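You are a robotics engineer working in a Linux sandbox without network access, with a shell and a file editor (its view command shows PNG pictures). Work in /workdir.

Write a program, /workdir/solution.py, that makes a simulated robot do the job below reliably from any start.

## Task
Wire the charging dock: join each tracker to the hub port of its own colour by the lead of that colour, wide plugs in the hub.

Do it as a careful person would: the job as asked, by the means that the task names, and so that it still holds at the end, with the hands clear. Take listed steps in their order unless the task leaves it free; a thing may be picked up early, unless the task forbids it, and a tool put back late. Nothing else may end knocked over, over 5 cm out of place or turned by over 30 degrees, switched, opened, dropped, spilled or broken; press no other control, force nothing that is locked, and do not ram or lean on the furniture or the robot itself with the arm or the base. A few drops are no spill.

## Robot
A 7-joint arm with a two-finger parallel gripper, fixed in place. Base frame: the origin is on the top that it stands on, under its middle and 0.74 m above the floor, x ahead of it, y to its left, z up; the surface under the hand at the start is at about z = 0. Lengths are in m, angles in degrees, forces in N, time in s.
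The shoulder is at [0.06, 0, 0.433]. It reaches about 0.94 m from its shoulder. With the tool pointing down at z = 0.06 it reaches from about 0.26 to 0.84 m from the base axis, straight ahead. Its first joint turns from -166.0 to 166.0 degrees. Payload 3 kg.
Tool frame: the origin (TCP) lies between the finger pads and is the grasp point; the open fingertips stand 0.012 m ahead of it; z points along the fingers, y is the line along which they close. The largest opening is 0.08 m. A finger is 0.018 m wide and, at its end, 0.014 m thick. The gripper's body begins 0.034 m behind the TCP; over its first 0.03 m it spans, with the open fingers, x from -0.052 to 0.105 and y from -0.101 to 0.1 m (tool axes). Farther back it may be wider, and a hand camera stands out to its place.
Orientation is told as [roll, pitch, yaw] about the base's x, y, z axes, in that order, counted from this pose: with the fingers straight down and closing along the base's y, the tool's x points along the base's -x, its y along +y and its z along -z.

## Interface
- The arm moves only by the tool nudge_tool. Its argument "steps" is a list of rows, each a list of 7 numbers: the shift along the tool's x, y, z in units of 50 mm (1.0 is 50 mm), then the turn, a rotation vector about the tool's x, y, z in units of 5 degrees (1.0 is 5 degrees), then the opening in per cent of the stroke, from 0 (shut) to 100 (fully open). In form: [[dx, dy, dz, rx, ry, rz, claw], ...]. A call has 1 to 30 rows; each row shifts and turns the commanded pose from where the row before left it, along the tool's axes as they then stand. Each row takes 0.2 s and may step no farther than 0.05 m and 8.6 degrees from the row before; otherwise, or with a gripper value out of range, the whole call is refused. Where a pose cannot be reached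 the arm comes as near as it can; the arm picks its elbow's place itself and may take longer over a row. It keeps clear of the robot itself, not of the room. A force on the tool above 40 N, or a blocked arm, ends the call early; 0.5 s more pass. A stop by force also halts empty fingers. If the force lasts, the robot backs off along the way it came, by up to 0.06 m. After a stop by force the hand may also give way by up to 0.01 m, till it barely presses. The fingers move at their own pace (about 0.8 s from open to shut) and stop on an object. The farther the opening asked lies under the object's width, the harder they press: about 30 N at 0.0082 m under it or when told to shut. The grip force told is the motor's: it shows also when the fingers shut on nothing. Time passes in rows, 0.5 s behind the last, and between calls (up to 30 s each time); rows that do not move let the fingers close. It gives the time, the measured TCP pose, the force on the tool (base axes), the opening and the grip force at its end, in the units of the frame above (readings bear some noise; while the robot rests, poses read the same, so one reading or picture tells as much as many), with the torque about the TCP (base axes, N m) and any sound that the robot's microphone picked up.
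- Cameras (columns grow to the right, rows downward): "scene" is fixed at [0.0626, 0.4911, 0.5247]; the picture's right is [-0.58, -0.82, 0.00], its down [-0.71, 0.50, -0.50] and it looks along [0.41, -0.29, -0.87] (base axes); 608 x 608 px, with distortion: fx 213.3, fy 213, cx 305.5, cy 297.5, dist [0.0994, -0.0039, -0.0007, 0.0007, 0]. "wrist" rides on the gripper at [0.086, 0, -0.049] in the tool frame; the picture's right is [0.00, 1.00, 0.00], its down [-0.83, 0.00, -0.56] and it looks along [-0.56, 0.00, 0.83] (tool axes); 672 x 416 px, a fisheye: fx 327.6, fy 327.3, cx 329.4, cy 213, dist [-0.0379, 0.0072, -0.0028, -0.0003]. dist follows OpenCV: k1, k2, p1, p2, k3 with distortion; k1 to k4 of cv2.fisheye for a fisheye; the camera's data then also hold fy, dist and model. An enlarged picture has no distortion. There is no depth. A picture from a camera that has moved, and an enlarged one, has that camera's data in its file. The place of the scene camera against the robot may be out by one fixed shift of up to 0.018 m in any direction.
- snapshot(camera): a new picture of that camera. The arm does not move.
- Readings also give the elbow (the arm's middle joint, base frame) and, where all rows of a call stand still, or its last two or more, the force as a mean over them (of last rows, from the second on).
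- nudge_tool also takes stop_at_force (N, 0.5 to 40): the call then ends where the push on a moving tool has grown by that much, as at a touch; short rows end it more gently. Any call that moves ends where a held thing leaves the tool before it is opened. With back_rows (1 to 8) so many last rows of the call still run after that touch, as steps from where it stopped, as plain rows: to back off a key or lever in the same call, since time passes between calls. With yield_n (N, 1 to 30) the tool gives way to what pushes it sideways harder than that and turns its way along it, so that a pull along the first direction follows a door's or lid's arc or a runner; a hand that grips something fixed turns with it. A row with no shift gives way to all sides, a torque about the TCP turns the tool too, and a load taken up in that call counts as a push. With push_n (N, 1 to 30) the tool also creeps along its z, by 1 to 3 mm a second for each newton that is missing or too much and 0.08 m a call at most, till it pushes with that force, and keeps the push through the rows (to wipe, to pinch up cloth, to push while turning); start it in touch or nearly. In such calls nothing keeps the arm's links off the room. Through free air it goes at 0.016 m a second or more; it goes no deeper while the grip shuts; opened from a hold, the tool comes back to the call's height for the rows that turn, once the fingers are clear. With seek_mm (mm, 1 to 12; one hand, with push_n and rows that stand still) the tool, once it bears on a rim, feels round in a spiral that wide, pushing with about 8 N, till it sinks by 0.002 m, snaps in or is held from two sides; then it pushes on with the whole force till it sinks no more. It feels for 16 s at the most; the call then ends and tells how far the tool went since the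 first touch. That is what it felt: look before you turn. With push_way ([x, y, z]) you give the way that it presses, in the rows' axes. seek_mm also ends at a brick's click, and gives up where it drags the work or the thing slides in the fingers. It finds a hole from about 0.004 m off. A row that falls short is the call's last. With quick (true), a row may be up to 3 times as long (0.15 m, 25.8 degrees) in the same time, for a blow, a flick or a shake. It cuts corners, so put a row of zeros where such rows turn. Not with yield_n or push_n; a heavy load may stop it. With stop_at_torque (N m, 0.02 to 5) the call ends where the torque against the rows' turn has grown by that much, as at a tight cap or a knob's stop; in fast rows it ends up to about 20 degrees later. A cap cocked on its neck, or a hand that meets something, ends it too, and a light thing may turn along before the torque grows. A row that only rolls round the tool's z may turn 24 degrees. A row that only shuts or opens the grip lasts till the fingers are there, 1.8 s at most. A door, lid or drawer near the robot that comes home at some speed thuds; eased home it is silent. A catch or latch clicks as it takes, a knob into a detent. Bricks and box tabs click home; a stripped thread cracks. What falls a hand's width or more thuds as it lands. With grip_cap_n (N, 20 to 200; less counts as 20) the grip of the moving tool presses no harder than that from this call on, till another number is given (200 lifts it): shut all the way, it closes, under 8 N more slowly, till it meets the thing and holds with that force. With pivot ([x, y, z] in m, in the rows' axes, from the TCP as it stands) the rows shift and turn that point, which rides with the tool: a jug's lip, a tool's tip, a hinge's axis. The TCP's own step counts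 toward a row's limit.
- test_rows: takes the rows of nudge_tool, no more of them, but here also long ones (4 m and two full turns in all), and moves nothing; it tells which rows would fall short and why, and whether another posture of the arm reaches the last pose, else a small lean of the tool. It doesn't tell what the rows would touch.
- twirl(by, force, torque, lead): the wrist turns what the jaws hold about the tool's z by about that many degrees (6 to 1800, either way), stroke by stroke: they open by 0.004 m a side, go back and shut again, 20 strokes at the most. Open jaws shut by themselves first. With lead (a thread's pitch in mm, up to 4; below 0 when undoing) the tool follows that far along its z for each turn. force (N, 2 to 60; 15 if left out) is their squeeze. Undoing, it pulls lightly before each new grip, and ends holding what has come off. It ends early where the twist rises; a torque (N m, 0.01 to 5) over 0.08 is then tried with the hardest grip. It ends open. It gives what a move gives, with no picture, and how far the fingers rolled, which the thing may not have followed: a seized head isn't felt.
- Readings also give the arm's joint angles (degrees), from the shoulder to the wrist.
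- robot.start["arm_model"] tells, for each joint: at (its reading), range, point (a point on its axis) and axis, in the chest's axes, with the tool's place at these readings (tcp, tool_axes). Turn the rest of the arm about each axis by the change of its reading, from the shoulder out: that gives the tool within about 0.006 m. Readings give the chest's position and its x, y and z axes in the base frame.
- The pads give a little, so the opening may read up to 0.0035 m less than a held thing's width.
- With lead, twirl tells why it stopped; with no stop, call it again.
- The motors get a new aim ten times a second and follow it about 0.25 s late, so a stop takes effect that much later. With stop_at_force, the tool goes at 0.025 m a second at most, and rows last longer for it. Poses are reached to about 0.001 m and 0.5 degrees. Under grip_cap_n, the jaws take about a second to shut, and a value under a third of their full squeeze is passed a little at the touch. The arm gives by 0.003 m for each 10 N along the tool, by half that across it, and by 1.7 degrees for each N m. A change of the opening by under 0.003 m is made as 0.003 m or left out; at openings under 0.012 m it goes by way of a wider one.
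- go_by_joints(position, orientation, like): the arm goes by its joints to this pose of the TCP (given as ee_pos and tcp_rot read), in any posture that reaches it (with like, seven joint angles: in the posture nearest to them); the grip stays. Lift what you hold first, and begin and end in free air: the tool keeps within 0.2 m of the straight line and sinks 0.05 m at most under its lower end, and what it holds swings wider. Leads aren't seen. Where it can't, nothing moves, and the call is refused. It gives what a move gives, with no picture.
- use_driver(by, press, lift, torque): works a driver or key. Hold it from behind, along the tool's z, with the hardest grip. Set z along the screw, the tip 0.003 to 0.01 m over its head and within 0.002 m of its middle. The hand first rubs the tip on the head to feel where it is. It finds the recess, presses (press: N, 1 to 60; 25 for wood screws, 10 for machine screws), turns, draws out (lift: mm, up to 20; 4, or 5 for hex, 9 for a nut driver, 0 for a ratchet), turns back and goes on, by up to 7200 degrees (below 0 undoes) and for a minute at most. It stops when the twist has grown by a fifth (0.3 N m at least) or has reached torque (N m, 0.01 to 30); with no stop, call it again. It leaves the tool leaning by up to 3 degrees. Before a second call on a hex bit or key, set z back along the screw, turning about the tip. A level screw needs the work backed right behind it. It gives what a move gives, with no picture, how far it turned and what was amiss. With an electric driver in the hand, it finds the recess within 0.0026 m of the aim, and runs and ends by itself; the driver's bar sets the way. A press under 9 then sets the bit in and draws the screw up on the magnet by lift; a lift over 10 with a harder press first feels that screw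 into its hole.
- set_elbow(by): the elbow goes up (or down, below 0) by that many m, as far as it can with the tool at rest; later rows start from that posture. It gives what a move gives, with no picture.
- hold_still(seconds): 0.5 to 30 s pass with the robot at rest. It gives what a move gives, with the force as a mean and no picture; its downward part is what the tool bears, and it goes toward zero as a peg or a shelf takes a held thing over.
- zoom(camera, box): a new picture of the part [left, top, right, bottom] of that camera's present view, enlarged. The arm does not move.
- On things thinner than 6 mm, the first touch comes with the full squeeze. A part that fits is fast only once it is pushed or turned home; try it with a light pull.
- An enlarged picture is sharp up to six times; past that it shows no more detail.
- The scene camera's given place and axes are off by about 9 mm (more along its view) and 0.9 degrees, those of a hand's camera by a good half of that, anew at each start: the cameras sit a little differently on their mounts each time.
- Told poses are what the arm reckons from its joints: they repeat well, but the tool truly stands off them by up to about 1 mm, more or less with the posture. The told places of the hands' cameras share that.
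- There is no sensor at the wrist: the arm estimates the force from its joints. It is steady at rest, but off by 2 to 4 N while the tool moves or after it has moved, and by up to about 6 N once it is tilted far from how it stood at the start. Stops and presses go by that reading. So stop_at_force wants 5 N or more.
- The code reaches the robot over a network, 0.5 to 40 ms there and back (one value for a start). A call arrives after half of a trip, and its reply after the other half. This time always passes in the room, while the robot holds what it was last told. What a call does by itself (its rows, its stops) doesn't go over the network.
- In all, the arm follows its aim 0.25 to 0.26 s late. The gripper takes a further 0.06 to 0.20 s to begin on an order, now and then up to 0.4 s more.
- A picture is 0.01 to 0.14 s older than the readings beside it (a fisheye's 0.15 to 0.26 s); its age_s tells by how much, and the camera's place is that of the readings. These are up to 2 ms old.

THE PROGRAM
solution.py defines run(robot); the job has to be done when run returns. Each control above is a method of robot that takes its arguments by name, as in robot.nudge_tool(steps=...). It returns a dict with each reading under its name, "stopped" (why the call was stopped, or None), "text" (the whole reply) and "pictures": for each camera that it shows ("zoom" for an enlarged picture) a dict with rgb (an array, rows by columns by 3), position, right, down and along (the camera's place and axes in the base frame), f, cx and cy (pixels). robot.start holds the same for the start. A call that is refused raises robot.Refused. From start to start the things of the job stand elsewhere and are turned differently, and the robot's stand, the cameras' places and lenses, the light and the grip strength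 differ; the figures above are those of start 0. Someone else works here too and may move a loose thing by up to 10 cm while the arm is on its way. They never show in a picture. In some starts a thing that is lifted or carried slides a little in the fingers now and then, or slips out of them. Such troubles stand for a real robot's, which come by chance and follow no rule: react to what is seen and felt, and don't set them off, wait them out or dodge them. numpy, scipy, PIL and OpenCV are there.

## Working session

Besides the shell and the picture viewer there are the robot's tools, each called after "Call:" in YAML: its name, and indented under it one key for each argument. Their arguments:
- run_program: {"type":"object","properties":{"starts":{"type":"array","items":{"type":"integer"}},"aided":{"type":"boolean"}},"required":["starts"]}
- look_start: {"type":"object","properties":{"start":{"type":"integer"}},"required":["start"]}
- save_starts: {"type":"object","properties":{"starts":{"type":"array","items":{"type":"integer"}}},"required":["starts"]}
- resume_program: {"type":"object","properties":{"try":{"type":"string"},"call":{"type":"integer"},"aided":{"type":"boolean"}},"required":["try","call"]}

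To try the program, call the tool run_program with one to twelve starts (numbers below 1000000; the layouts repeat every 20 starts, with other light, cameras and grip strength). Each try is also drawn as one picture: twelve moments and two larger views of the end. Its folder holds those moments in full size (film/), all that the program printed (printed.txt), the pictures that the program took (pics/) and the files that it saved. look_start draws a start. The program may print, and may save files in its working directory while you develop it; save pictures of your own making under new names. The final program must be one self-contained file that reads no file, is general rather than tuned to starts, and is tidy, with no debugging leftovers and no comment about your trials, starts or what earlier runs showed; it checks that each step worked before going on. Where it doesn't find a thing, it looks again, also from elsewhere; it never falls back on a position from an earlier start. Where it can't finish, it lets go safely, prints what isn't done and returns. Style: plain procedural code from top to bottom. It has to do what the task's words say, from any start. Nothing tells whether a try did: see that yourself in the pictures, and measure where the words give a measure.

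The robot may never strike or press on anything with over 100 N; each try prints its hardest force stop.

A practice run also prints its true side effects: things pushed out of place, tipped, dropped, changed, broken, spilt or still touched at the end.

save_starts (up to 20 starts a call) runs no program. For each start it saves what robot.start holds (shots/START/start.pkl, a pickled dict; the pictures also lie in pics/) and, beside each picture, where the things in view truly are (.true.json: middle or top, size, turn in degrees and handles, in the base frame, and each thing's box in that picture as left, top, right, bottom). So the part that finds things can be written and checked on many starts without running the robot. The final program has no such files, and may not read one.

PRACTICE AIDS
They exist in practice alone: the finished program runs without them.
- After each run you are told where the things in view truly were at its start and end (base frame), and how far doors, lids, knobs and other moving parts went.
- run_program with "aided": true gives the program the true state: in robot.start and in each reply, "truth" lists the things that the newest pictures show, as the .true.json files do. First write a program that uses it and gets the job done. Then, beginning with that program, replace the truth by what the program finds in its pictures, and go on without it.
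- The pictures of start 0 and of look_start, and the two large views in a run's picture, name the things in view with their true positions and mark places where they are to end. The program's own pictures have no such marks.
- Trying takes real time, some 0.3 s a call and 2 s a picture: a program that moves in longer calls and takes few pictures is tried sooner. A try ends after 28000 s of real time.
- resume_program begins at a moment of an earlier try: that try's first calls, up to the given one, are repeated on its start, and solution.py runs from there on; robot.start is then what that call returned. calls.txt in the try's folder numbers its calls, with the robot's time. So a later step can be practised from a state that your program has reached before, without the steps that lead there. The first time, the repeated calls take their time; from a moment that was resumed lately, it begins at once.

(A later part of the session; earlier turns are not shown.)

View /tmp/m.png

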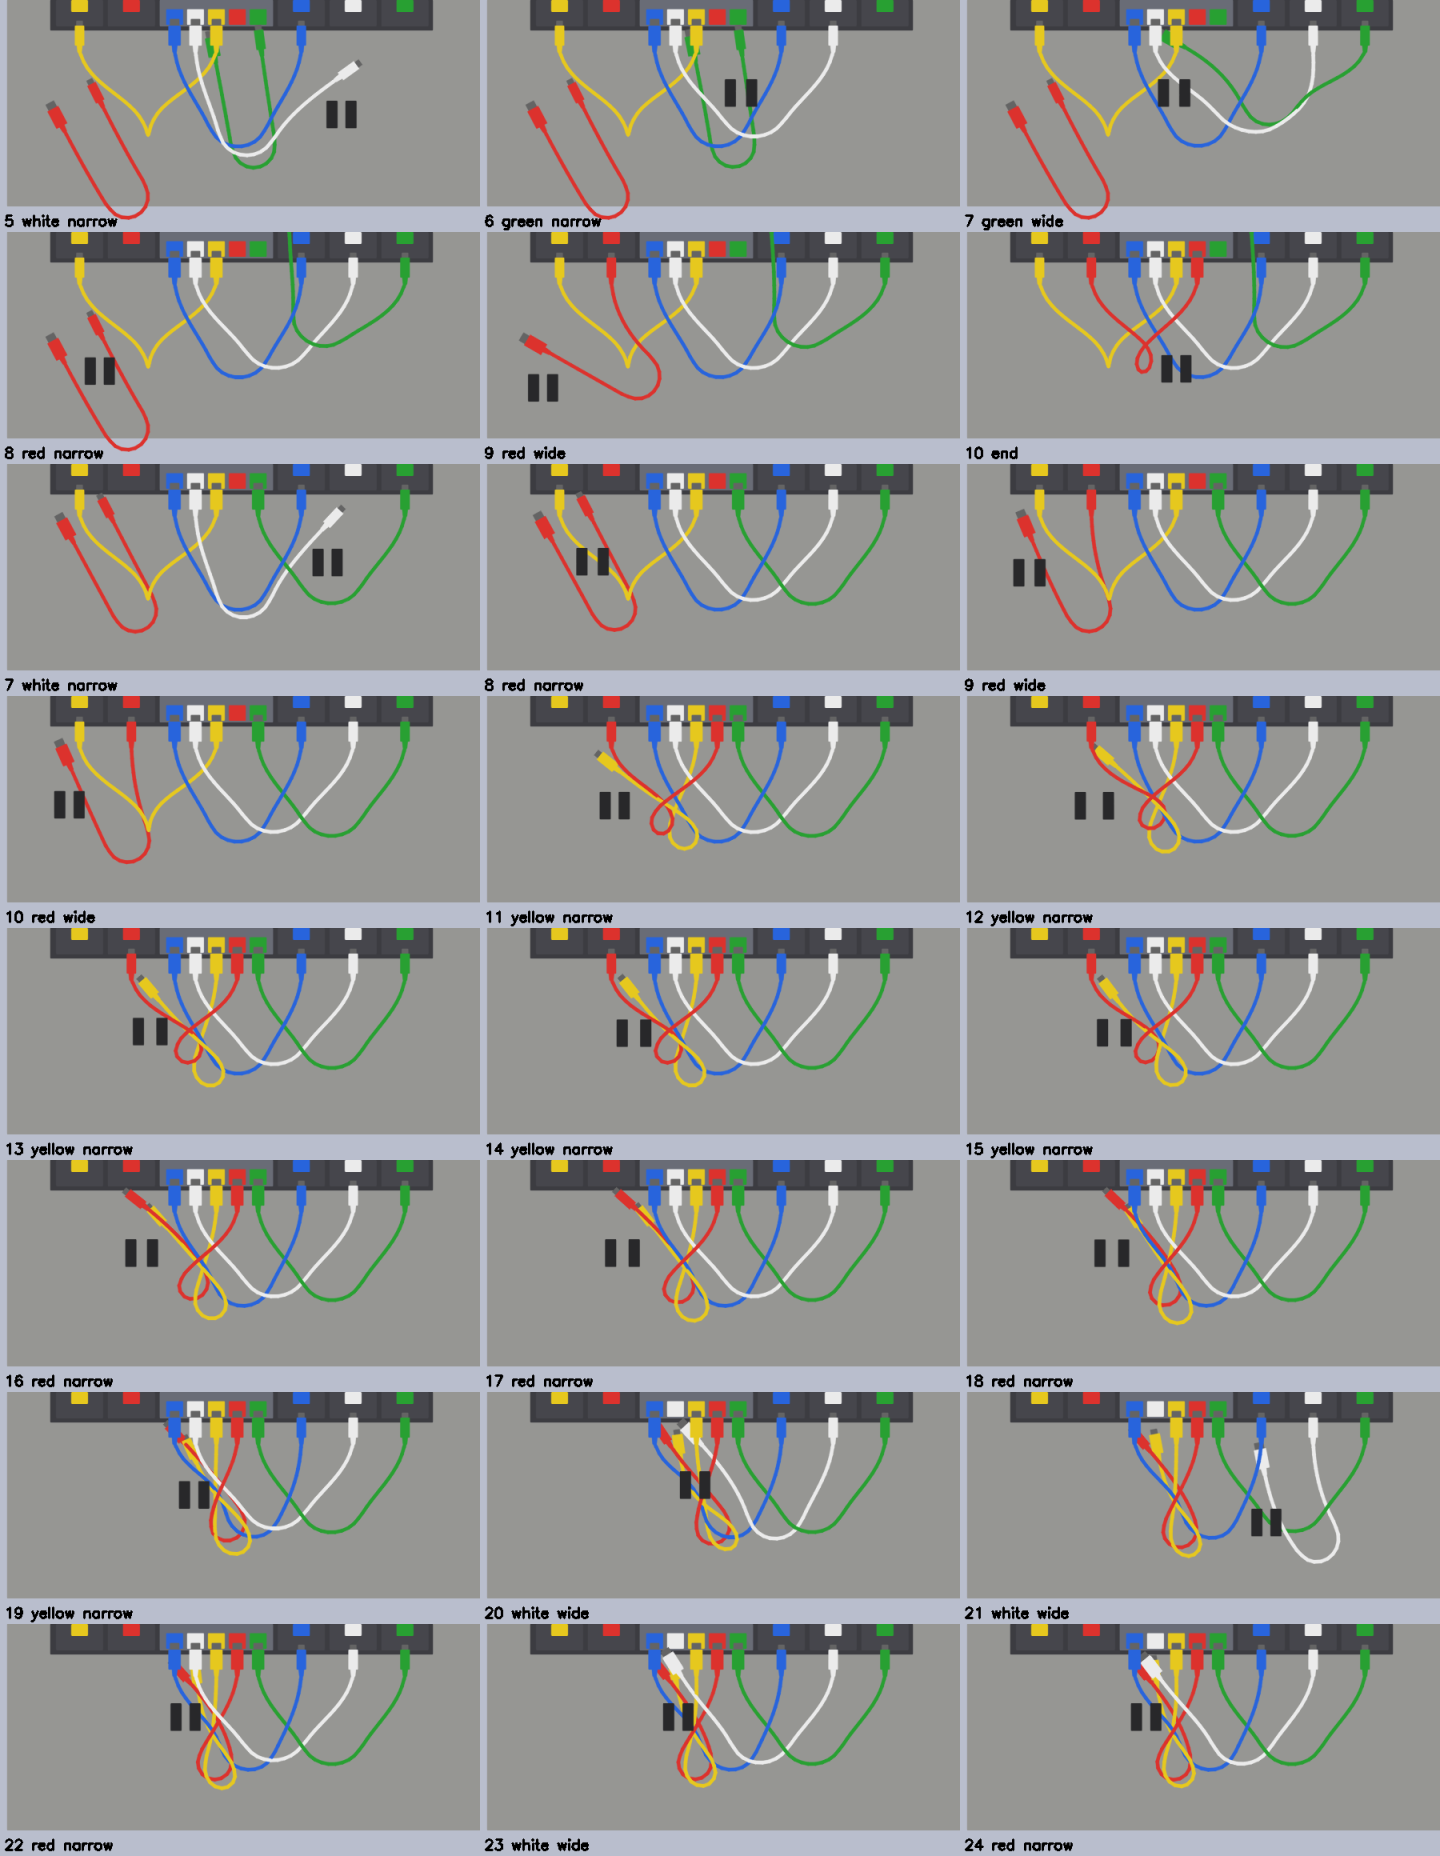

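```bash
cd /workdir; ls; ls src dev; wc -l src/*.py dev/harness.py; cat dev/mk.sh
```

```text
MUJOCO_LOG.TXT
__pycache__
dev
pics
runs
shots
solution.py
src
start0
dev:
a.png
b.png
ba0.py
ba1.py
cv.py
e1.py
e10.py
e2.py
e3.py
e4.py
e5.py
e6.py
e7.py
e8.py
e9.py
ex1.py
fake.py
ff.py
fit.py
fv.sh
harness.py
inhand.py
ins.py
lay.py
layouts.pkl
lib0.py
load.py
m_scene0.png
m_scene1.png
m_wrist0.png
m_wrist1.png
mk.sh
mont.py
phys.py
pl0.py
pl1.py
rp.py
rv.sh
show.py
src_013
stub.py
sv.py
t1.py
t10.py
t2.py
t3.py
t4.py
t5.py
t6.py
t7.py
t8.py
t9.py
top0.py
tr.py

src:
a_base.py
b_arm.py
c_dock.py
d_plugs.py
e_bench.py
f_grip.py
g_run.py
  142 src/a_base.py
  112 src/b_arm.py
  199 src/c_dock.py
  139 src/d_plugs.py
  179 src/e_bench.py
  214 src/f_grip.py
  277 src/g_run.py
   35 dev/harness.py
 1297 total
#!/bin/bash
cd /workdir; cat src/[a-z]_*.py "$@" dev/harness.py > solution.py; python3 -m py_compile solution.py && wc -l solution.py
```

```bash
cd /workdir; cat src/a_base.py src/b_arm.py
```

```text
"""Wire the charging dock: each lead joins the hub port and the tracker of its colour."""
import functools
import itertools

import cv2
import numpy as np
from scipy import ndimage
from scipy.optimize import least_squares, linear_sum_assignment
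from scipy.spatial.transform import Rotation

UP = np.array([0.0, 0.0, 1.0])
COLOURS = ("red", "yellow", "green", "blue", "white")
HUES = {"red": 3.0, "yellow": 52.0, "green": 125.0, "blue": 217.0}

# The dock's build, in its own frame: x along it, y out of the ports' face, z up from the bench.
HUB_PITCH = 0.029
HUB_TOP = 0.0562
LABEL_WIDTH = 0.0222
TOP_LABEL_Y = (-0.0019, -0.0226)
FRONT_LABEL_Z = (0.0448, 0.0532)
PORT_Z = 0.034
RIMS = {"wide": (0.0139, 0.0063), "narrow": (0.0097, 0.0043)}
FIRST_TRACKER, TRACKER_PITCH = 0.118, 0.072

# The plugs' build: the body's width and thickness, the tip's lead on the body's middle, and where that middle rests.
BODY = {"wide": (0.0158, 0.009), "narrow": (0.0118, 0.009), "on edge": (0.009, 0.013)}
TIP = {"wide": 0.0225, "narrow": 0.020}
SHOULDER = -0.013
COLLAR_HOLD = SHOULDER - 0.0106
LYING_Z = 0.0045
SEATED_Y = 0.0147

# Once the dock is measured, all places are told in its frame. WAY leads into the ports.
WAY = np.array([0.0, -1.0, 0.0])
WAY_YAW = -np.pi / 2
CARRY_Z = 0.09
MAP_CORNER, MAP_CELL, MAP_SHAPE = np.array([-0.42, 0.0]), 0.001, (300, 840)

# How much it matters to catch a bit of a loose cord, of a plug, or of a cord that is plugged in.
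LOOSE, THICK, TIED = 0.24, 0.48, 0.6
MOST_TRIES = 16

# The robot's build: the corner of the plate that it stands on, and its hand in the tool frame.
PLATE_CORNER = np.array([0.156, 0.221, 0.101])
FINGERTIP = 0.012
CAMERA_AT = np.array([0.0855, 0.0, -0.0495])
TOOL_DOWN = np.diag([-1.0, 1.0, -1.0])


def unit(v):
    return v / (np.linalg.norm(v, axis=-1, keepdims=True) + 1e-12)


def spin(rotvec):
    return Rotation.from_rotvec(rotvec).as_matrix()


def heading(angle):
    return np.array([np.cos(angle), np.sin(angle), 0.0])


def angle_between(a, b):
    return np.degrees(np.linalg.norm(Rotation.from_matrix(a.T @ b).as_rotvec()))


# ---------------------------------------------------------------- cameras

def make_view(picture, mount=None):
    """A picture with its camera; mount holds the shift, turn and focal error found by calibration."""
    view = dict(picture)
    view["told_axes"] = Rotation.from_matrix(np.array([picture[k] for k in ("right", "down", "along")]).T).as_matrix()
    return mounted(view, np.zeros(7) if mount is None else mount)


def mounted(view, mount):
    told = view["told_axes"]
    return dict(view, axes=told @ spin(mount[3:6]), centre=view["position"] + told @ mount[:3],
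                focal=view["f"] * (1 + mount[6]))


def lens_radius(view, tangent):
    """Distance from the picture's middle, in focal lengths, of a ray that has this tangent."""
    k = view.get("dist")
    if k is None:
        return tangent
    if view["model"] == "fisheye":
        a = np.arctan(tangent)
        return a * np.polyval([k[3], k[2], k[1], k[0], 1.0], a * a)
    return tangent * np.polyval([k[1], k[0], 1.0], tangent * tangent)


def project(view, points):
    q = (points - view["centre"]) @ view["axes"]
    xy = q[..., :2] / np.maximum(q[..., 2:], 1e-3)
    if view.get("dist") is not None:
        r = np.linalg.norm(xy, axis=-1, keepdims=True) + 1e-9
        xy = xy * lens_radius(view, r) / r
    return xy * view["focal"] + [view["cx"], view["cy"]]


def rays(view, pixels):
    xy = (np.asarray(pixels, float) - [view["cx"], view["cy"]]) / view["focal"]
    if view.get("dist") is not None:
        tangents = np.tan(np.linspace(0, 1.3 if view["model"] == "fisheye" else 1.15, 400))
        r = np.linalg.norm(xy, axis=-1, keepdims=True) + 1e-9
        xy = xy * np.interp(r, lens_radius(view, tangents), tangents) / r
    return np.concatenate([xy, np.ones_like(xy[..., :1])], -1) @ view["axes"].T


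def on_level(view, pixels, z):
    d = rays(view, pixels)
    return view["centre"] + d * (z - view["centre"][2]) / np.minimum(d[..., 2:], -1e-3)


def in_picture(view, pixels, margin=4):
    rows, columns = view["rgb"].shape[:2]
    return (pixels.min(-1) > margin) & (pixels[..., 0] < columns - margin) & (pixels[..., 1] < rows - margin)


def sample(image, pixels):
    """The picture's values at pixels of any shape (..., 2)."""
    flat = pixels.reshape(-1, 2).astype(np.float32)
    padded = np.resize(flat, (len(flat) // 1024 + 1, 1024, 2))
    values = cv2.remap(image, padded[..., 0], padded[..., 1], cv2.INTER_LINEAR, borderMode=cv2.BORDER_REPLICATE)
    return values.reshape(-1, *image.shape[2:])[:len(flat)].reshape(pixels.shape[:-1] + image.shape[2:])


def balanced(rgb):
    """The picture without its colour cast, as floats."""
    image = rgb.astype(np.float32)
    some = image[::6, ::6].reshape(-1, 3)
    top = some.max(1)
    grey = some[(top > 50) & (top < 250) & (some.min(1) > 0.65 * top)]
    if len(grey) > 50:
        image /= np.median(grey / grey.mean(1, keepdims=True), axis=0)
    return image


def hue_masks(image, least=0.25):
    hsv = cv2.cvtColor(image, cv2.COLOR_RGB2HSV)
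    strong = (hsv[..., 1] > least) & (hsv[..., 1] * hsv[..., 2] > 20)
    return {name: strong & (np.abs((hsv[..., 0] - hue + 180) % 360 - 180) < 23) for name, hue in HUES.items()}


# ---------------------------------------------------------------- the arm

def tool_axes(way, tilt, roll=0.0):
    """Fingers leaning by tilt degrees from straight down toward the level direction way, camera ahead, rolled about way."""
    t = np.radians(tilt)
    x, z = way * np.cos(t) + UP * np.sin(t), way * np.sin(t) - UP * np.cos(t)
    return spin(way * np.radians(roll)) @ np.array([x, np.cross(z, x), z]).T


def tcp_of(tip, axes):
    """The TCP's place with the fingertips' middle at tip."""
    return tip - FINGERTIP * axes[:, 2]


def note(arm, reply):
    """Keep the readings of a reply, in the frame that the arm works in."""
    arm["reply"] = reply
    arm["pos"] = (np.array(reply["ee_pos"], float) - arm["origin"]) @ arm["frame"]
    arm["axes"] = arm["frame"].T @ Rotation.from_euler("xyz", reply["tcp_rot"], degrees=True).as_matrix() @ TOOL_DOWN
    arm["width"] = reply["gripper_width"]
    arm["popped"] |= "pop" in str(reply.get("heard", ""))
    if reply["stopped"] or "aim" not in arm:
        arm["aim"], arm["aim_axes"] = arm["pos"], arm["axes"]
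    return reply


def work_from(arm, origin, frame):
    """Leave the base frame for one with this origin and these axes."""
    arm["aim"], arm["aim_axes"] = (arm["aim"] - origin) @ frame, frame.T @ arm["aim_axes"]
    arm["origin"], arm["frame"] = origin, frame
    note(arm, arm["reply"])


def leg(pos=None, axes=None, opening=None, step=0.045, rows=1):
    """One stretch of a move; what is left out stays as it is."""
    return pos, axes, opening, step, rows


def rows_of(arm, legs, most_turn):
    """The rows that run these legs, and the commanded pose and opening after each."""
    rows, aims = [], []
    pos, axes, opening = arm["aim"], arm["aim_axes"], arm["opening"]
    for to, to_axes, to_opening, step, least in legs:
        to, to_axes = pos if to is None else to, axes if to_axes is None else to_axes
        opening = opening if to_opening is None else to_opening
        turn = Rotation.from_matrix(axes.T @ to_axes).as_rotvec()
        count = int(np.ceil(max(least, np.linalg.norm(to - pos) / step, np.degrees(np.linalg.norm(turn)) / most_turn)))
        shift = (to - pos) / count
        for _ in range(count):
            rows.append(np.r_[axes.T @ shift / 0.05, np.degrees(turn) / count / 5, opening / 0.0008].tolist())
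            pos, axes = pos + shift, axes @ spin(turn / count)
            aims.append((pos, axes, opening))
    return rows, aims


def in_reach(arm, *poses):
    """Whether the arm could pass through these poses in turn."""
    rows, _ = rows_of(arm, [leg(pos, axes, step=1.0) for pos, axes in poses], 60)
    text = arm["robot"].test_rows(steps=rows)["text"]
    return "every row is in reach" in text


def move(arm, *legs, **options):
    """Run the legs, in as few calls as may be. False where the arm was stopped."""
    rows, aims = rows_of(arm, legs, 8.3)
    arm["heard"] = ""
    for first in range(0, len(rows), 30):
        arm["aim"], arm["aim_axes"], arm["opening"] = aims[min(first + 30, len(rows)) - 1]
        reply = note(arm, arm["robot"].nudge_tool(steps=rows[first:first + 30], **options))
        arm["heard"] += str(reply.get("heard", ""))
        if reply["stopped"]:
            return False
    return True


def fly(arm, *legs):
    """A move that ends in free air, where the measured pose has to agree with the commanded one."""
    done = move(arm, *legs)
    arrived = np.linalg.norm(arm["pos"] - arm["aim"]) < 0.004 and angle_between(arm["axes"], arm["aim_axes"]) < 2.5
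    share = 0.6 if arrived else 1.0
    arm["aim"] = arm["aim"] + share * (arm["pos"] - arm["aim"])
    arm["aim_axes"] = arm["aim_axes"] @ spin(share * Rotation.from_matrix(arm["aim_axes"].T @ arm["axes"]).as_rotvec())
    return done and arrived


def above(pos, z=CARRY_Z):
    return np.array([pos[0], pos[1], z])


def rise(arm):
    """The legs, if any, that bring the hand straight up to where it may travel."""
    return [leg(above(arm["aim"]), step=0.025)] if arm["aim"][2] < CARRY_Z - 0.01 else []


def look(arm, size=None, middle=(330, 208)):
    """A picture from the hand: the whole of it, or a square of that size enlarged."""
    if size is None:
        picture = arm["robot"].snapshot(camera="wrist")["pictures"]["wrist"]
    else:
        left, top = int(np.clip(middle[0] - size / 2, 0, 672 - size)), int(np.clip(middle[1] - size / 2, 0, 416 - size))
        picture = arm["robot"].zoom(camera="wrist", box=[left, top, left + size, top + size])["pictures"]["zoom"]
    view = make_view(picture, arm["mount"])
    return dict(view, centre=(view["centre"] - arm["origin"]) @ arm["frame"], axes=arm["frame"].T @ view["axes"],
                tool=arm["pos"], tool_axes=arm["axes"])


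def camera_to(arm, place, way, tilt):
    """Bring the hand's camera to that place and let the arm come to rest."""
    axes = tool_axes(way, tilt)
    return fly(arm, *rise(arm), leg(place - axes @ CAMERA_AT, axes), leg())
```

```bash
cd /workdir; cat src/c_dock.py src/d_plugs.py
```

```text
# ---------------------------------------------------------------- the dock

def colour_patches(view):
    """Compact coloured patches, as if they lay level with the hub's top: (colour, middle, area)."""
    patches = []
    for colour, mask in hue_masks(balanced(view["rgb"])).items():
        for outline in cv2.findContours(mask.astype(np.uint8), cv2.RETR_EXTERNAL, cv2.CHAIN_APPROX_SIMPLE)[0]:
            if cv2.contourArea(outline) < 12:
                continue
            flat = (on_level(view, outline[:, 0], HUB_TOP)[:, :2] * 1000).astype(np.float32)
            middle, sides, _ = cv2.minAreaRect(flat)
            area = cv2.contourArea(flat)
            if 13 < min(sides) and max(sides) < 52 and area > 0.6 * sides[0] * sides[1]:
                patches.append((colour, np.r_[np.array(middle) / 1000, HUB_TOP], area / 1e6))
    return patches


def find_hub(view):
    """The row of five labels on the hub's top: its middle, its direction and the colours along it."""
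    patches = colour_patches(view)
    labels = [p for p in patches if 0.00022 < p[2] < 0.0008]
    best = None
    for row in itertools.product(*[[p for p in labels if p[0] == colour] for colour in HUES]):
        points = np.array([p[1] for p in row])
        if np.ptp(points, axis=0).max() > 5 * HUB_PITCH:
            continue
        along = np.linalg.svd(points - points.mean(0))[2][0]
        slots = np.round((points @ along - (points @ along).min()) / HUB_PITCH).astype(int)
        if len(set(slots)) < 4 or slots.max() > 4:
            continue
        first = (points - np.outer(slots * HUB_PITCH, along)).mean(0)
        misfit = np.abs(points - first - np.outer(slots * HUB_PITCH, along)).max()
        free = [s for s in range(slots.max() - 4, 5) if s not in slots]
        shades = [sample(view["rgb"], project(view, first + along * s * HUB_PITCH)).min() for s in free]
        slots = np.r_[slots, free[int(np.argmax(shades))]]
        if misfit < 0.006 and (best is None or misfit < best[0]):
            best = (misfit, first + along * slots.mean() * HUB_PITCH, along, [COLOURS[i] for i in np.argsort(slots)])
    if best is None:
        return None
    _, middle, along, order = best
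    # The trackers' discs stand behind the line of the labels, which tells the front from the back.
    out = np.cross(UP, along)
    behind = [(p[1] - middle) @ out for p in patches if p[2] > 0.0007 and abs((p[1] - middle) @ out) < 0.035]
    if not behind:
        return None
    if np.median(behind) > 0:
        along, order = -along, order[::-1]
    return {"middle": middle, "yaw": np.arctan2(along[1], along[0]), "order": order}


def dock_points(pose, local):
    """Points of the dock's frame in the base frame; pose is the hub's front foot and the dock's yaw."""
    return np.asarray(local) @ spin(UP * pose[3]).T + pose[:3]


def rim_corners(x, kind):
    w, h = np.array(RIMS[kind]) / 2
    return [[x - w, 0, PORT_Z - h], [x + w, 0, PORT_Z - h], [x + w, 0, PORT_Z + h], [x - w, 0, PORT_Z + h]]


def hub_outlines():
    """The rectangles printed on the hub, as (corners, is a thin line, lies on the top)."""
    outlines = []
    for x in np.arange(-2, 3) * HUB_PITCH:
        a, b = x - LABEL_WIDTH / 2, x + LABEL_WIDTH / 2
        (y0, y1), (z0, z1) = TOP_LABEL_Y, FRONT_LABEL_Z
        outlines.append(([[a, y0, HUB_TOP], [b, y0, HUB_TOP], [b, y1, HUB_TOP], [a, y1, HUB_TOP]], False, True))
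        outlines.append(([[a, 0, z0], [b, 0, z0], [b, 0, z1], [a, 0, z1]], False, False))
        outlines.append((rim_corners(x, "wide"), True, False))
    return outlines


def outline_marks(view, pose, outlines, reach):
    """Where the rectangles' sides show, within reach pixels: (points on the dock, pixels, normals)."""
    corners = np.array([o[0] for o in outlines])
    sides = np.roll(corners, -1, 1) - corners
    local = (corners[:, :, None] + sides[:, :, None] * np.array([[0.25], [0.5], [0.75]])).reshape(-1, 3)
    thin, on_top = (np.repeat([o[i] for o in outlines], 12) for i in (1, 2))
    pixels = project(view, dock_points(pose, local))
    along = unit(project(view, dock_points(pose, local + np.repeat(sides.reshape(-1, 3), 3, 0) * 0.01)) - pixels)
    outward = pixels - project(view, dock_points(pose, np.repeat(corners.mean(1), 12, 0)))
    normals = along[:, ::-1] * [1, -1]
    half = (outward * normals).sum(1)
    normals *= np.sign(half)[:, None]
    steps = np.arange(-reach - 1, reach + 1.1, 0.25)
    probes = pixels[:, None, None] + normals[:, None, None] * steps[:, None, None] \
        + along[:, None, None] * np.arange(-2, 3)[:, None]
    shade = sample(cv2.GaussianBlur(view["rgb"].max(2).astype(np.float32), (0, 0), 0.8), probes).mean(2)
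    score = np.where(thin[:, None], 4 * shade[:, 4:-4] - 2 * (shade[:, 8:] + shade[:, :-8]), shade[:, :-8] - shade[:, 8:])
    steps, peak = steps[4:-4], score.argmax(1)
    weights = np.maximum(score - 0.6 * score.max(1)[:, None], 0) * (np.abs(steps - steps[peak][:, None]) < 2)
    found = pixels + normals * ((weights * steps).sum(1) / (weights.sum(1) + 1e-9))[:, None]
    facing = unit(view["centre"] - dock_points(pose, local)) @ heading(pose[3] + np.pi / 2)
    good = (score.max(1) > 8) & (peak > 0) & (peak < len(steps) - 1) & in_picture(view, pixels, 8) \
        & (on_top | (facing > 0.4)) & (np.abs(half) > 2)
    return local[good], found[good], normals[good]


def fit_mount(views, marks, mount, pose):
    """The camera's mount and the dock's pose that agree best with the marks of all views."""
    def misfit(x):
        parts = [((project(mounted(view, x[:7]), dock_points(x[7:], local)) - found) * normals).sum(1)
                 for view, (local, found, normals) in zip(views, marks)]
        return np.concatenate(parts + [x[:7] / 0.01])
    fit = least_squares(misfit, np.r_[mount, pose], loss="soft_l1", f_scale=0.5, x_scale=0.001, max_nfev=25)
    return fit.x[:7], fit.x[7:], np.median(np.abs(fit.fun))


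def rim_offset(view, pose, x, kind):
    """How well a port's rim shows near its place on the face, and how far it stands off that place."""
    grid = np.stack(np.meshgrid(np.arange(-60, 61), np.arange(-45, 46)), -1) * 0.0002
    local = np.stack([x + grid[..., 0], 0 * grid[..., 0], PORT_Z + grid[..., 1]], -1)
    pixels = project(view, dock_points(pose, local))
    if not in_picture(view, pixels).all():
        return 0.0, np.zeros(3)
    face = sample(view["rgb"].min(2).astype(np.float32), pixels)
    w, h = np.array(RIMS[kind]) / 2
    edge = np.maximum(np.abs(grid[..., 0]) - w, np.abs(grid[..., 1]) - h)[15:-15, 15:-15]
    score = cv2.matchTemplate(face - cv2.GaussianBlur(face, (0, 0), 8),
                              np.exp(-(edge / 0.0005) ** 2).astype(np.float32), cv2.TM_CCOEFF_NORMED)
    row, column = ndimage.center_of_mass(np.maximum(score - 0.8 * score.max(), 0) + 1e-9)
    return float(score.max()), np.array([column - 15, 0, row - 15]) * 0.0002


def disc_colours(view, pose, x):
    """How much the disc of the tracker at x looks like each colour, by its front part, which the plate never hides."""
    front = np.array([[x + a, b, HUB_TOP] for a in np.linspace(-0.006, 0.006, 9) for b in np.linspace(-0.016, -0.012, 5)])
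    shade = sample(balanced(view["rgb"]), project(view, dock_points(pose, front))).mean(0)
    hue, strength, _ = cv2.cvtColor(shade[None, None], cv2.COLOR_RGB2HSV)[0, 0]
    return [min(strength, 0.4) * (2 * np.cos(np.radians(hue - own)) - 1) for own in HUES.values()] + [0.2 - min(strength, 0.4)]


def search_hub(arm, afresh):
    """The hub as the first pictures show it, else, or when asked afresh, from places round the robot."""
    for camera in () if afresh else ("wrist", "scene"):
        hub = find_hub(make_view(arm["robot"].start["pictures"][camera]))
        if hub:
            return hub
    bearing = np.arctan2(arm["pos"][1], arm["pos"][0])
    for turn in (0, 0.4, -0.4, 0.8, -0.8, 1.2, -1.2):
        camera_to(arm, heading(bearing + turn) * 0.45 + UP * 0.35, heading(bearing + turn - 2.6), 34)
        hub = find_hub(look(arm)) or find_hub(look(arm, 416))
        if hub:
            return hub
    return None


def measure_dock(arm, hub):
    """Calibrate the hand's camera on the hub, take up the dock's frame and give each port's x. None where that fails."""
    yaw, order, middle = hub["yaw"], hub["order"], hub["middle"]
    views, marks = [], []
    for turn, slant, aside in ((-0.7, 30, 0), (0, -15, 0), (0.7, 35, 0), (0, 45, -0.06), (0, 45, 0.06)):
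        way = heading(yaw - np.pi / 2 + turn)
        back = UP * np.cos(np.radians(slant)) - way * np.sin(np.radians(slant))
        camera_to(arm, middle + heading(yaw) * aside + 0.19 * back, way, max(14, slant + 16))
        view = look(arm, 400 if aside else 340, (330, 150))
        seen = find_hub(view)
        if seen and seen["order"] == order:
            middle = seen["middle"]
            local = np.array([[x * HUB_PITCH, np.mean(TOP_LABEL_Y), HUB_TOP] for x in (-2, 0, 2)])
            pose = np.r_[middle - dock_points(np.r_[0, 0, 0, seen["yaw"]], local[1]), seen["yaw"]]
            views.append(view)
            marks.append((np.repeat(local, 2, 0), np.repeat(project(view, dock_points(pose, local)), 2, 0),
                          np.tile(np.eye(2), (3, 1))))
    if len(views) < 4:
        return None
    outlines = hub_outlines()
    mount, pose, error = fit_mount(views, marks, np.zeros(7), pose)
    for reach, chosen in ((10, outlines[::3]), (7, outlines[::3]), (5, outlines[::3]), (3, outlines), (2, outlines)):
        marks = [outline_marks(mounted(view, mount), pose, chosen, reach) for view in views]
        mount, pose, error = fit_mount(views, marks, mount, pose)
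    print("calibration", np.round(mount * 1000, 2), np.round(pose * 1000, 2), round(error, 2), [len(m[0]) for m in marks])  #dbg
    way = heading(pose[3] - np.pi / 2)
    for x in (0.2, -0.2):
        camera_to(arm, dock_points(pose, [x, 0.12, 0.185]), way, 58)
        views.append(look(arm, 360, (330, 150)))
    places = [side * (FIRST_TRACKER + k * TRACKER_PITCH) for side in (-1, 1) for k in range(3)]
    scores = [rim_offset(mounted(views[-2 if x > 0 else -1], mount), pose, x, "narrow")[0] for x in places]
    print("rims", np.round(scores, 2))  #dbg
    places = [places[i] for i in np.argsort(scores)[-5:]]
    outlines += [(rim_corners(x, "narrow"), True, False) for x in places]
    for reach in (4, 3, 2):
        marks = [outline_marks(mounted(view, mount), pose, outlines, reach) for view in views]
        mount, pose, error = fit_mount(views, marks, mount, pose)
    print("calibration", np.round(mount * 1000, 2), np.round(pose * 1000, 2), round(error, 2), [len(m[0]) for m in marks])  #dbg
    if error > 0.8 or sorted(scores)[-5] < 0.4:
        return None
    likeness = np.array([disc_colours(mounted(views[-2 if x > 0 else -1], mount), pose, x) for x in places])
    trackers, colours = linear_sum_assignment(-likeness)
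    print("discs", places, likeness.round(2).tolist())  #dbg
    if likeness[trackers, colours].min() < -0.1:
        return None
    ports = {(colour, "wide"): (k - 2) * HUB_PITCH for k, colour in enumerate(order)}
    ports.update({(COLOURS[colour], "narrow"): places[tracker] for tracker, colour in zip(trackers, colours)})
    arm["mount"] = mount
    work_from(arm, pose[:3], spin(UP * pose[3]))
    return ports


# ---------------------------------------------------------------- seeing plugs

def plug_frames(poses):
    """For poses (x, y, z, yaw, pitch) of a plug's body: its axes toward the tip, to the side and up, as rows."""
    cy, sy, cp, sp = np.cos(poses[..., 3]), np.sin(poses[..., 3]), np.cos(poses[..., 4]), np.sin(poses[..., 4])
    return np.stack([np.stack(row, -1) for row in ((cp * cy, cp * sy, sp), (-sy, cy, 0 * cy), (-sp * cy, -sp * sy, cp))], -2)


@functools.lru_cache(maxsize=None)
def plug_outline(width, thickness, pinch=0.0):
    """Points on the outline of a plug's body and collar, for each side that it is seen from, and their normals.

    Pinch is how much of the body's rear half the pads hide on either side."""
    half, top = width / 2, thickness / 2 - 0.0008
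    points = np.zeros((3, 3, 32, 3))
    for ahead, aside in itertools.product((-1, 0, 1), repeat=2):
        marks = []
        for side in (-1, 1):
            level = -top if side == aside else top
            marks += [(a, side * (half - pinch * (a < 0.002)), level) for a in np.linspace(-0.011, 0.011, 7)]
            marks += [(a, side * (0.0034 + (a - SHOULDER) / 9), 0) for a in (-0.016, -0.018, -0.020)]
            marks += [(SHOULDER, side * (half - b), -top if ahead < 0 else top) for b in (0.0014, 0.0018, 0.0022)]
            marks += [(-SHOULDER, side * b * half, 0.0005 if ahead > 0 else top) for b in (0.15, 0.4, 0.6)]
        points[ahead + 1, aside + 1] = marks
    normals = [normal for side in (-1, 1) for normal in [(0, side, 0)] * 10 + [(-1, 0, 0)] * 3 + [(1, 0, 0)] * 3]
    return points, np.array(normals, float)


def plug_scores(view, evidence, outline, poses, gap, either_way=False):
    """How well the picture shows a plug at each pose, up to 1, by probes that gap inside and outside its outline."""
    frames = plug_frames(poses)
    toward = np.einsum("nij,nj->ni", frames, unit(view["centre"] - poses[:, :3]))
    facing = (toward[:, :2] > 0.1).astype(int) - (toward[:, :2] < -0.1) + 1
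    points, normals = outline[0][facing[:, 0], facing[:, 1]], outline[1]
    probes = np.concatenate([points - normals * gap, points + normals * gap], 1)
    inner, outer = np.split(sample(evidence, project(view, probes @ frames + poses[:, None, :3])), 2, 1)
    contrast = np.abs(inner - outer) if either_way else inner - outer
    return np.tanh(1.5 * np.maximum(contrast, -0.2)).mean(1) / np.tanh(1.5)


def softened(view, evidence, point, blur):
    """The part of the evidence round a point, blurred by that length, with the view that belongs to it."""
    scale = view["focal"] / ((point - view["centre"]) @ view["axes"][:, 2])
    shrink = max(1.0, blur * scale / 2)
    half = int(0.04 * scale / shrink)
    corner = project(view, point) - half * shrink
    part = cv2.warpAffine(evidence, np.c_[np.eye(2) * shrink, corner], (2 * half, 2 * half),
                          flags=cv2.INTER_LINEAR | cv2.WARP_INVERSE_MAP, borderMode=cv2.BORDER_REPLICATE)
    part_view = dict(view, focal=view["focal"] / shrink, cx=(view["cx"] - corner[0]) / shrink, cy=(view["cy"] - corner[1]) / shrink)
    return part_view, cv2.GaussianBlur(part, (0, 0), max(0.3, blur * scale / shrink))


def fit_plug(view, evidence, outline, pose, spread, gaps, stiffness=0.0, either_way=False):
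    """The best pose near the given one, by random search in a shrinking cloud: (score, pose)."""
    random = np.random.default_rng(0)
    first, free = pose, np.asarray(spread, float)
    spread = np.diag(free ** 2)
    for gap in gaps:
        soft = softened(view, evidence, pose[:3], 0.5 * gap)
        for _ in range(2):
            poses = random.multivariate_normal(pose, spread, 50 * np.count_nonzero(free), method="eigh")
            scores = plug_scores(*soft, outline, poses, gap, either_way)
            best = poses[np.argsort(stiffness * (((poses - first) / (free + 1e-9)) ** 2).sum(1) - scores)[:len(poses) // 10]]
            pose, spread = best.mean(0), 0.3 * spread + np.cov(best.T)
    return float(plug_scores(view, evidence, outline, pose[None], 0.0008, either_way)[0]), pose


def lead_evidence(view, distance):
    """For each colour a picture that is 0 on the bench and about 1 on a lead of that colour at that distance."""
    scale = view["focal"] / distance
    image = cv2.GaussianBlur(balanced(view["rgb"]), (0, 0), 0.7)
    hue, strength, value = cv2.split(cv2.cvtColor(image, cv2.COLOR_RGB2HSV))
    strength = np.maximum(strength * np.clip(value / 40, 0, 1) - 0.08, 0)
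    near = np.ones((int(0.0015 * scale) | 1,) * 2, np.uint8)
    coloured = strength / np.maximum(cv2.dilate(strength, near), 0.25)
    evidence = {name: coloured * (np.abs((hue - own + 180) % 360 - 180) < 25) for name, own in HUES.items()}
    light = np.log(image.min(2) + 8)
    size = max(8, int(len(light) / scale / 0.002))
    small, taken = (cv2.resize(a, (size, size), interpolation=cv2.INTER_AREA) for a in (light, coloured))
    bench = np.maximum(cv2.morphologyEx(small + 9 * (taken > 0.1).astype(np.float32), cv2.MORPH_OPEN, np.ones((13, 13), np.uint8)),
                       cv2.medianBlur((small * 40).astype(np.uint8), 21) / np.float32(40))
    above = np.maximum(light - cv2.resize(bench, light.shape[::-1]) - 0.03, 0) * (strength < 0.1)
    evidence["white"] = above / np.maximum(cv2.dilate(above, near), 0.13)
    evidence["light"] = light / 0.2
    return evidence


def hide(view, image, corners):
    """Blank the part of a picture that a convex body with these corners covers."""
    pixels = np.clip(project(view, np.asarray(corners)), -8000, 8000).astype(np.int32)
    cv2.fillConvexPoly(image, cv2.convexHull(pixels), 0)


def box_corners(xs, ys, zs):
    return np.array(list(itertools.product(xs, ys, zs)), float)


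def bench_evidence(view):
    """The evidence of a picture from above; its layer clear is 0 where the dock or the hand hides the bench."""
    evidence = lead_evidence(view, view["centre"][2])
    clear = np.ones_like(evidence["light"])
    hide(view, clear, box_corners((-0.30, 0.30), (-0.2, 0.0005), (0, HUB_TOP)))
    hide(view, clear, box_corners((-0.05, 0.011), (-0.11, 0.11), (-0.03, 0.013)) @ view["tool_axes"].T + view["tool"])
    return dict(evidence, clear=clear)


def find_plugs(view, evidence, colour, seats):
    """The loose plugs that the evidence of one colour shows; seats are the places of this colour's seated plugs."""
    loose = evidence[colour] * evidence["clear"]
    for x in seats:
        hide(view, loose, box_corners((x - 0.009, x + 0.009), (0, 0.032), (0.030, 0.038)))
    scale = view["focal"] / view["centre"][2]
    solid = (cv2.GaussianBlur(loose, (0, 0), 0.0006 * scale) > 0.5).astype(np.uint8)
    depth = cv2.distanceTransform(solid, cv2.DIST_L2, 3) / scale
    turns, shifts = (g.ravel() for g in np.meshgrid(np.radians(np.arange(0, 360, 10)), np.arange(-3, 4) * 0.003))
    thinner = 0.0004 + 1.2 / scale if colour == "white" else -0.0004
    found = []
    for _ in range(10 if colour == "white" else 4):
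        row, column = np.unravel_index(depth.argmax(), depth.shape)
        if depth[row, column] < 0.0034:
            break
        cv2.circle(depth, (int(column), int(row)), int(0.016 * scale), 0, -1)
        point = on_level(view, [column, row], 0.007)
        poses = np.c_[point[:2] + shifts[:, None] * np.c_[np.cos(turns), np.sin(turns)], 0 * turns + LYING_Z, turns, 0 * turns]
        soft = softened(view, loose, point, 0.001)
        fits = {}
        for shape, (width, thickness) in BODY.items():
            outline = plug_outline(round(width - thinner, 4), thickness)
            scores = plug_scores(*soft, outline, poses, 0.002)
            fits[shape] = (0.0, None)
            if scores.max() > 0.4:
                fits[shape] = fit_plug(view, loose, outline, poses[scores.argmax()], [0.0015, 0.0015, 0, 0.08, 0], (0.0012, 0.0006))
        shape = max(fits, key=lambda name: fits[name][0])
        if fits[shape][0] > 0.4:
            found.append({"colour": colour, "score": fits[shape][0], "pose": fits[shape][1], "on edge": shape == "on edge",
                          "wideness": fits["wide"][0] - fits["narrow"][0]})
    return found
```

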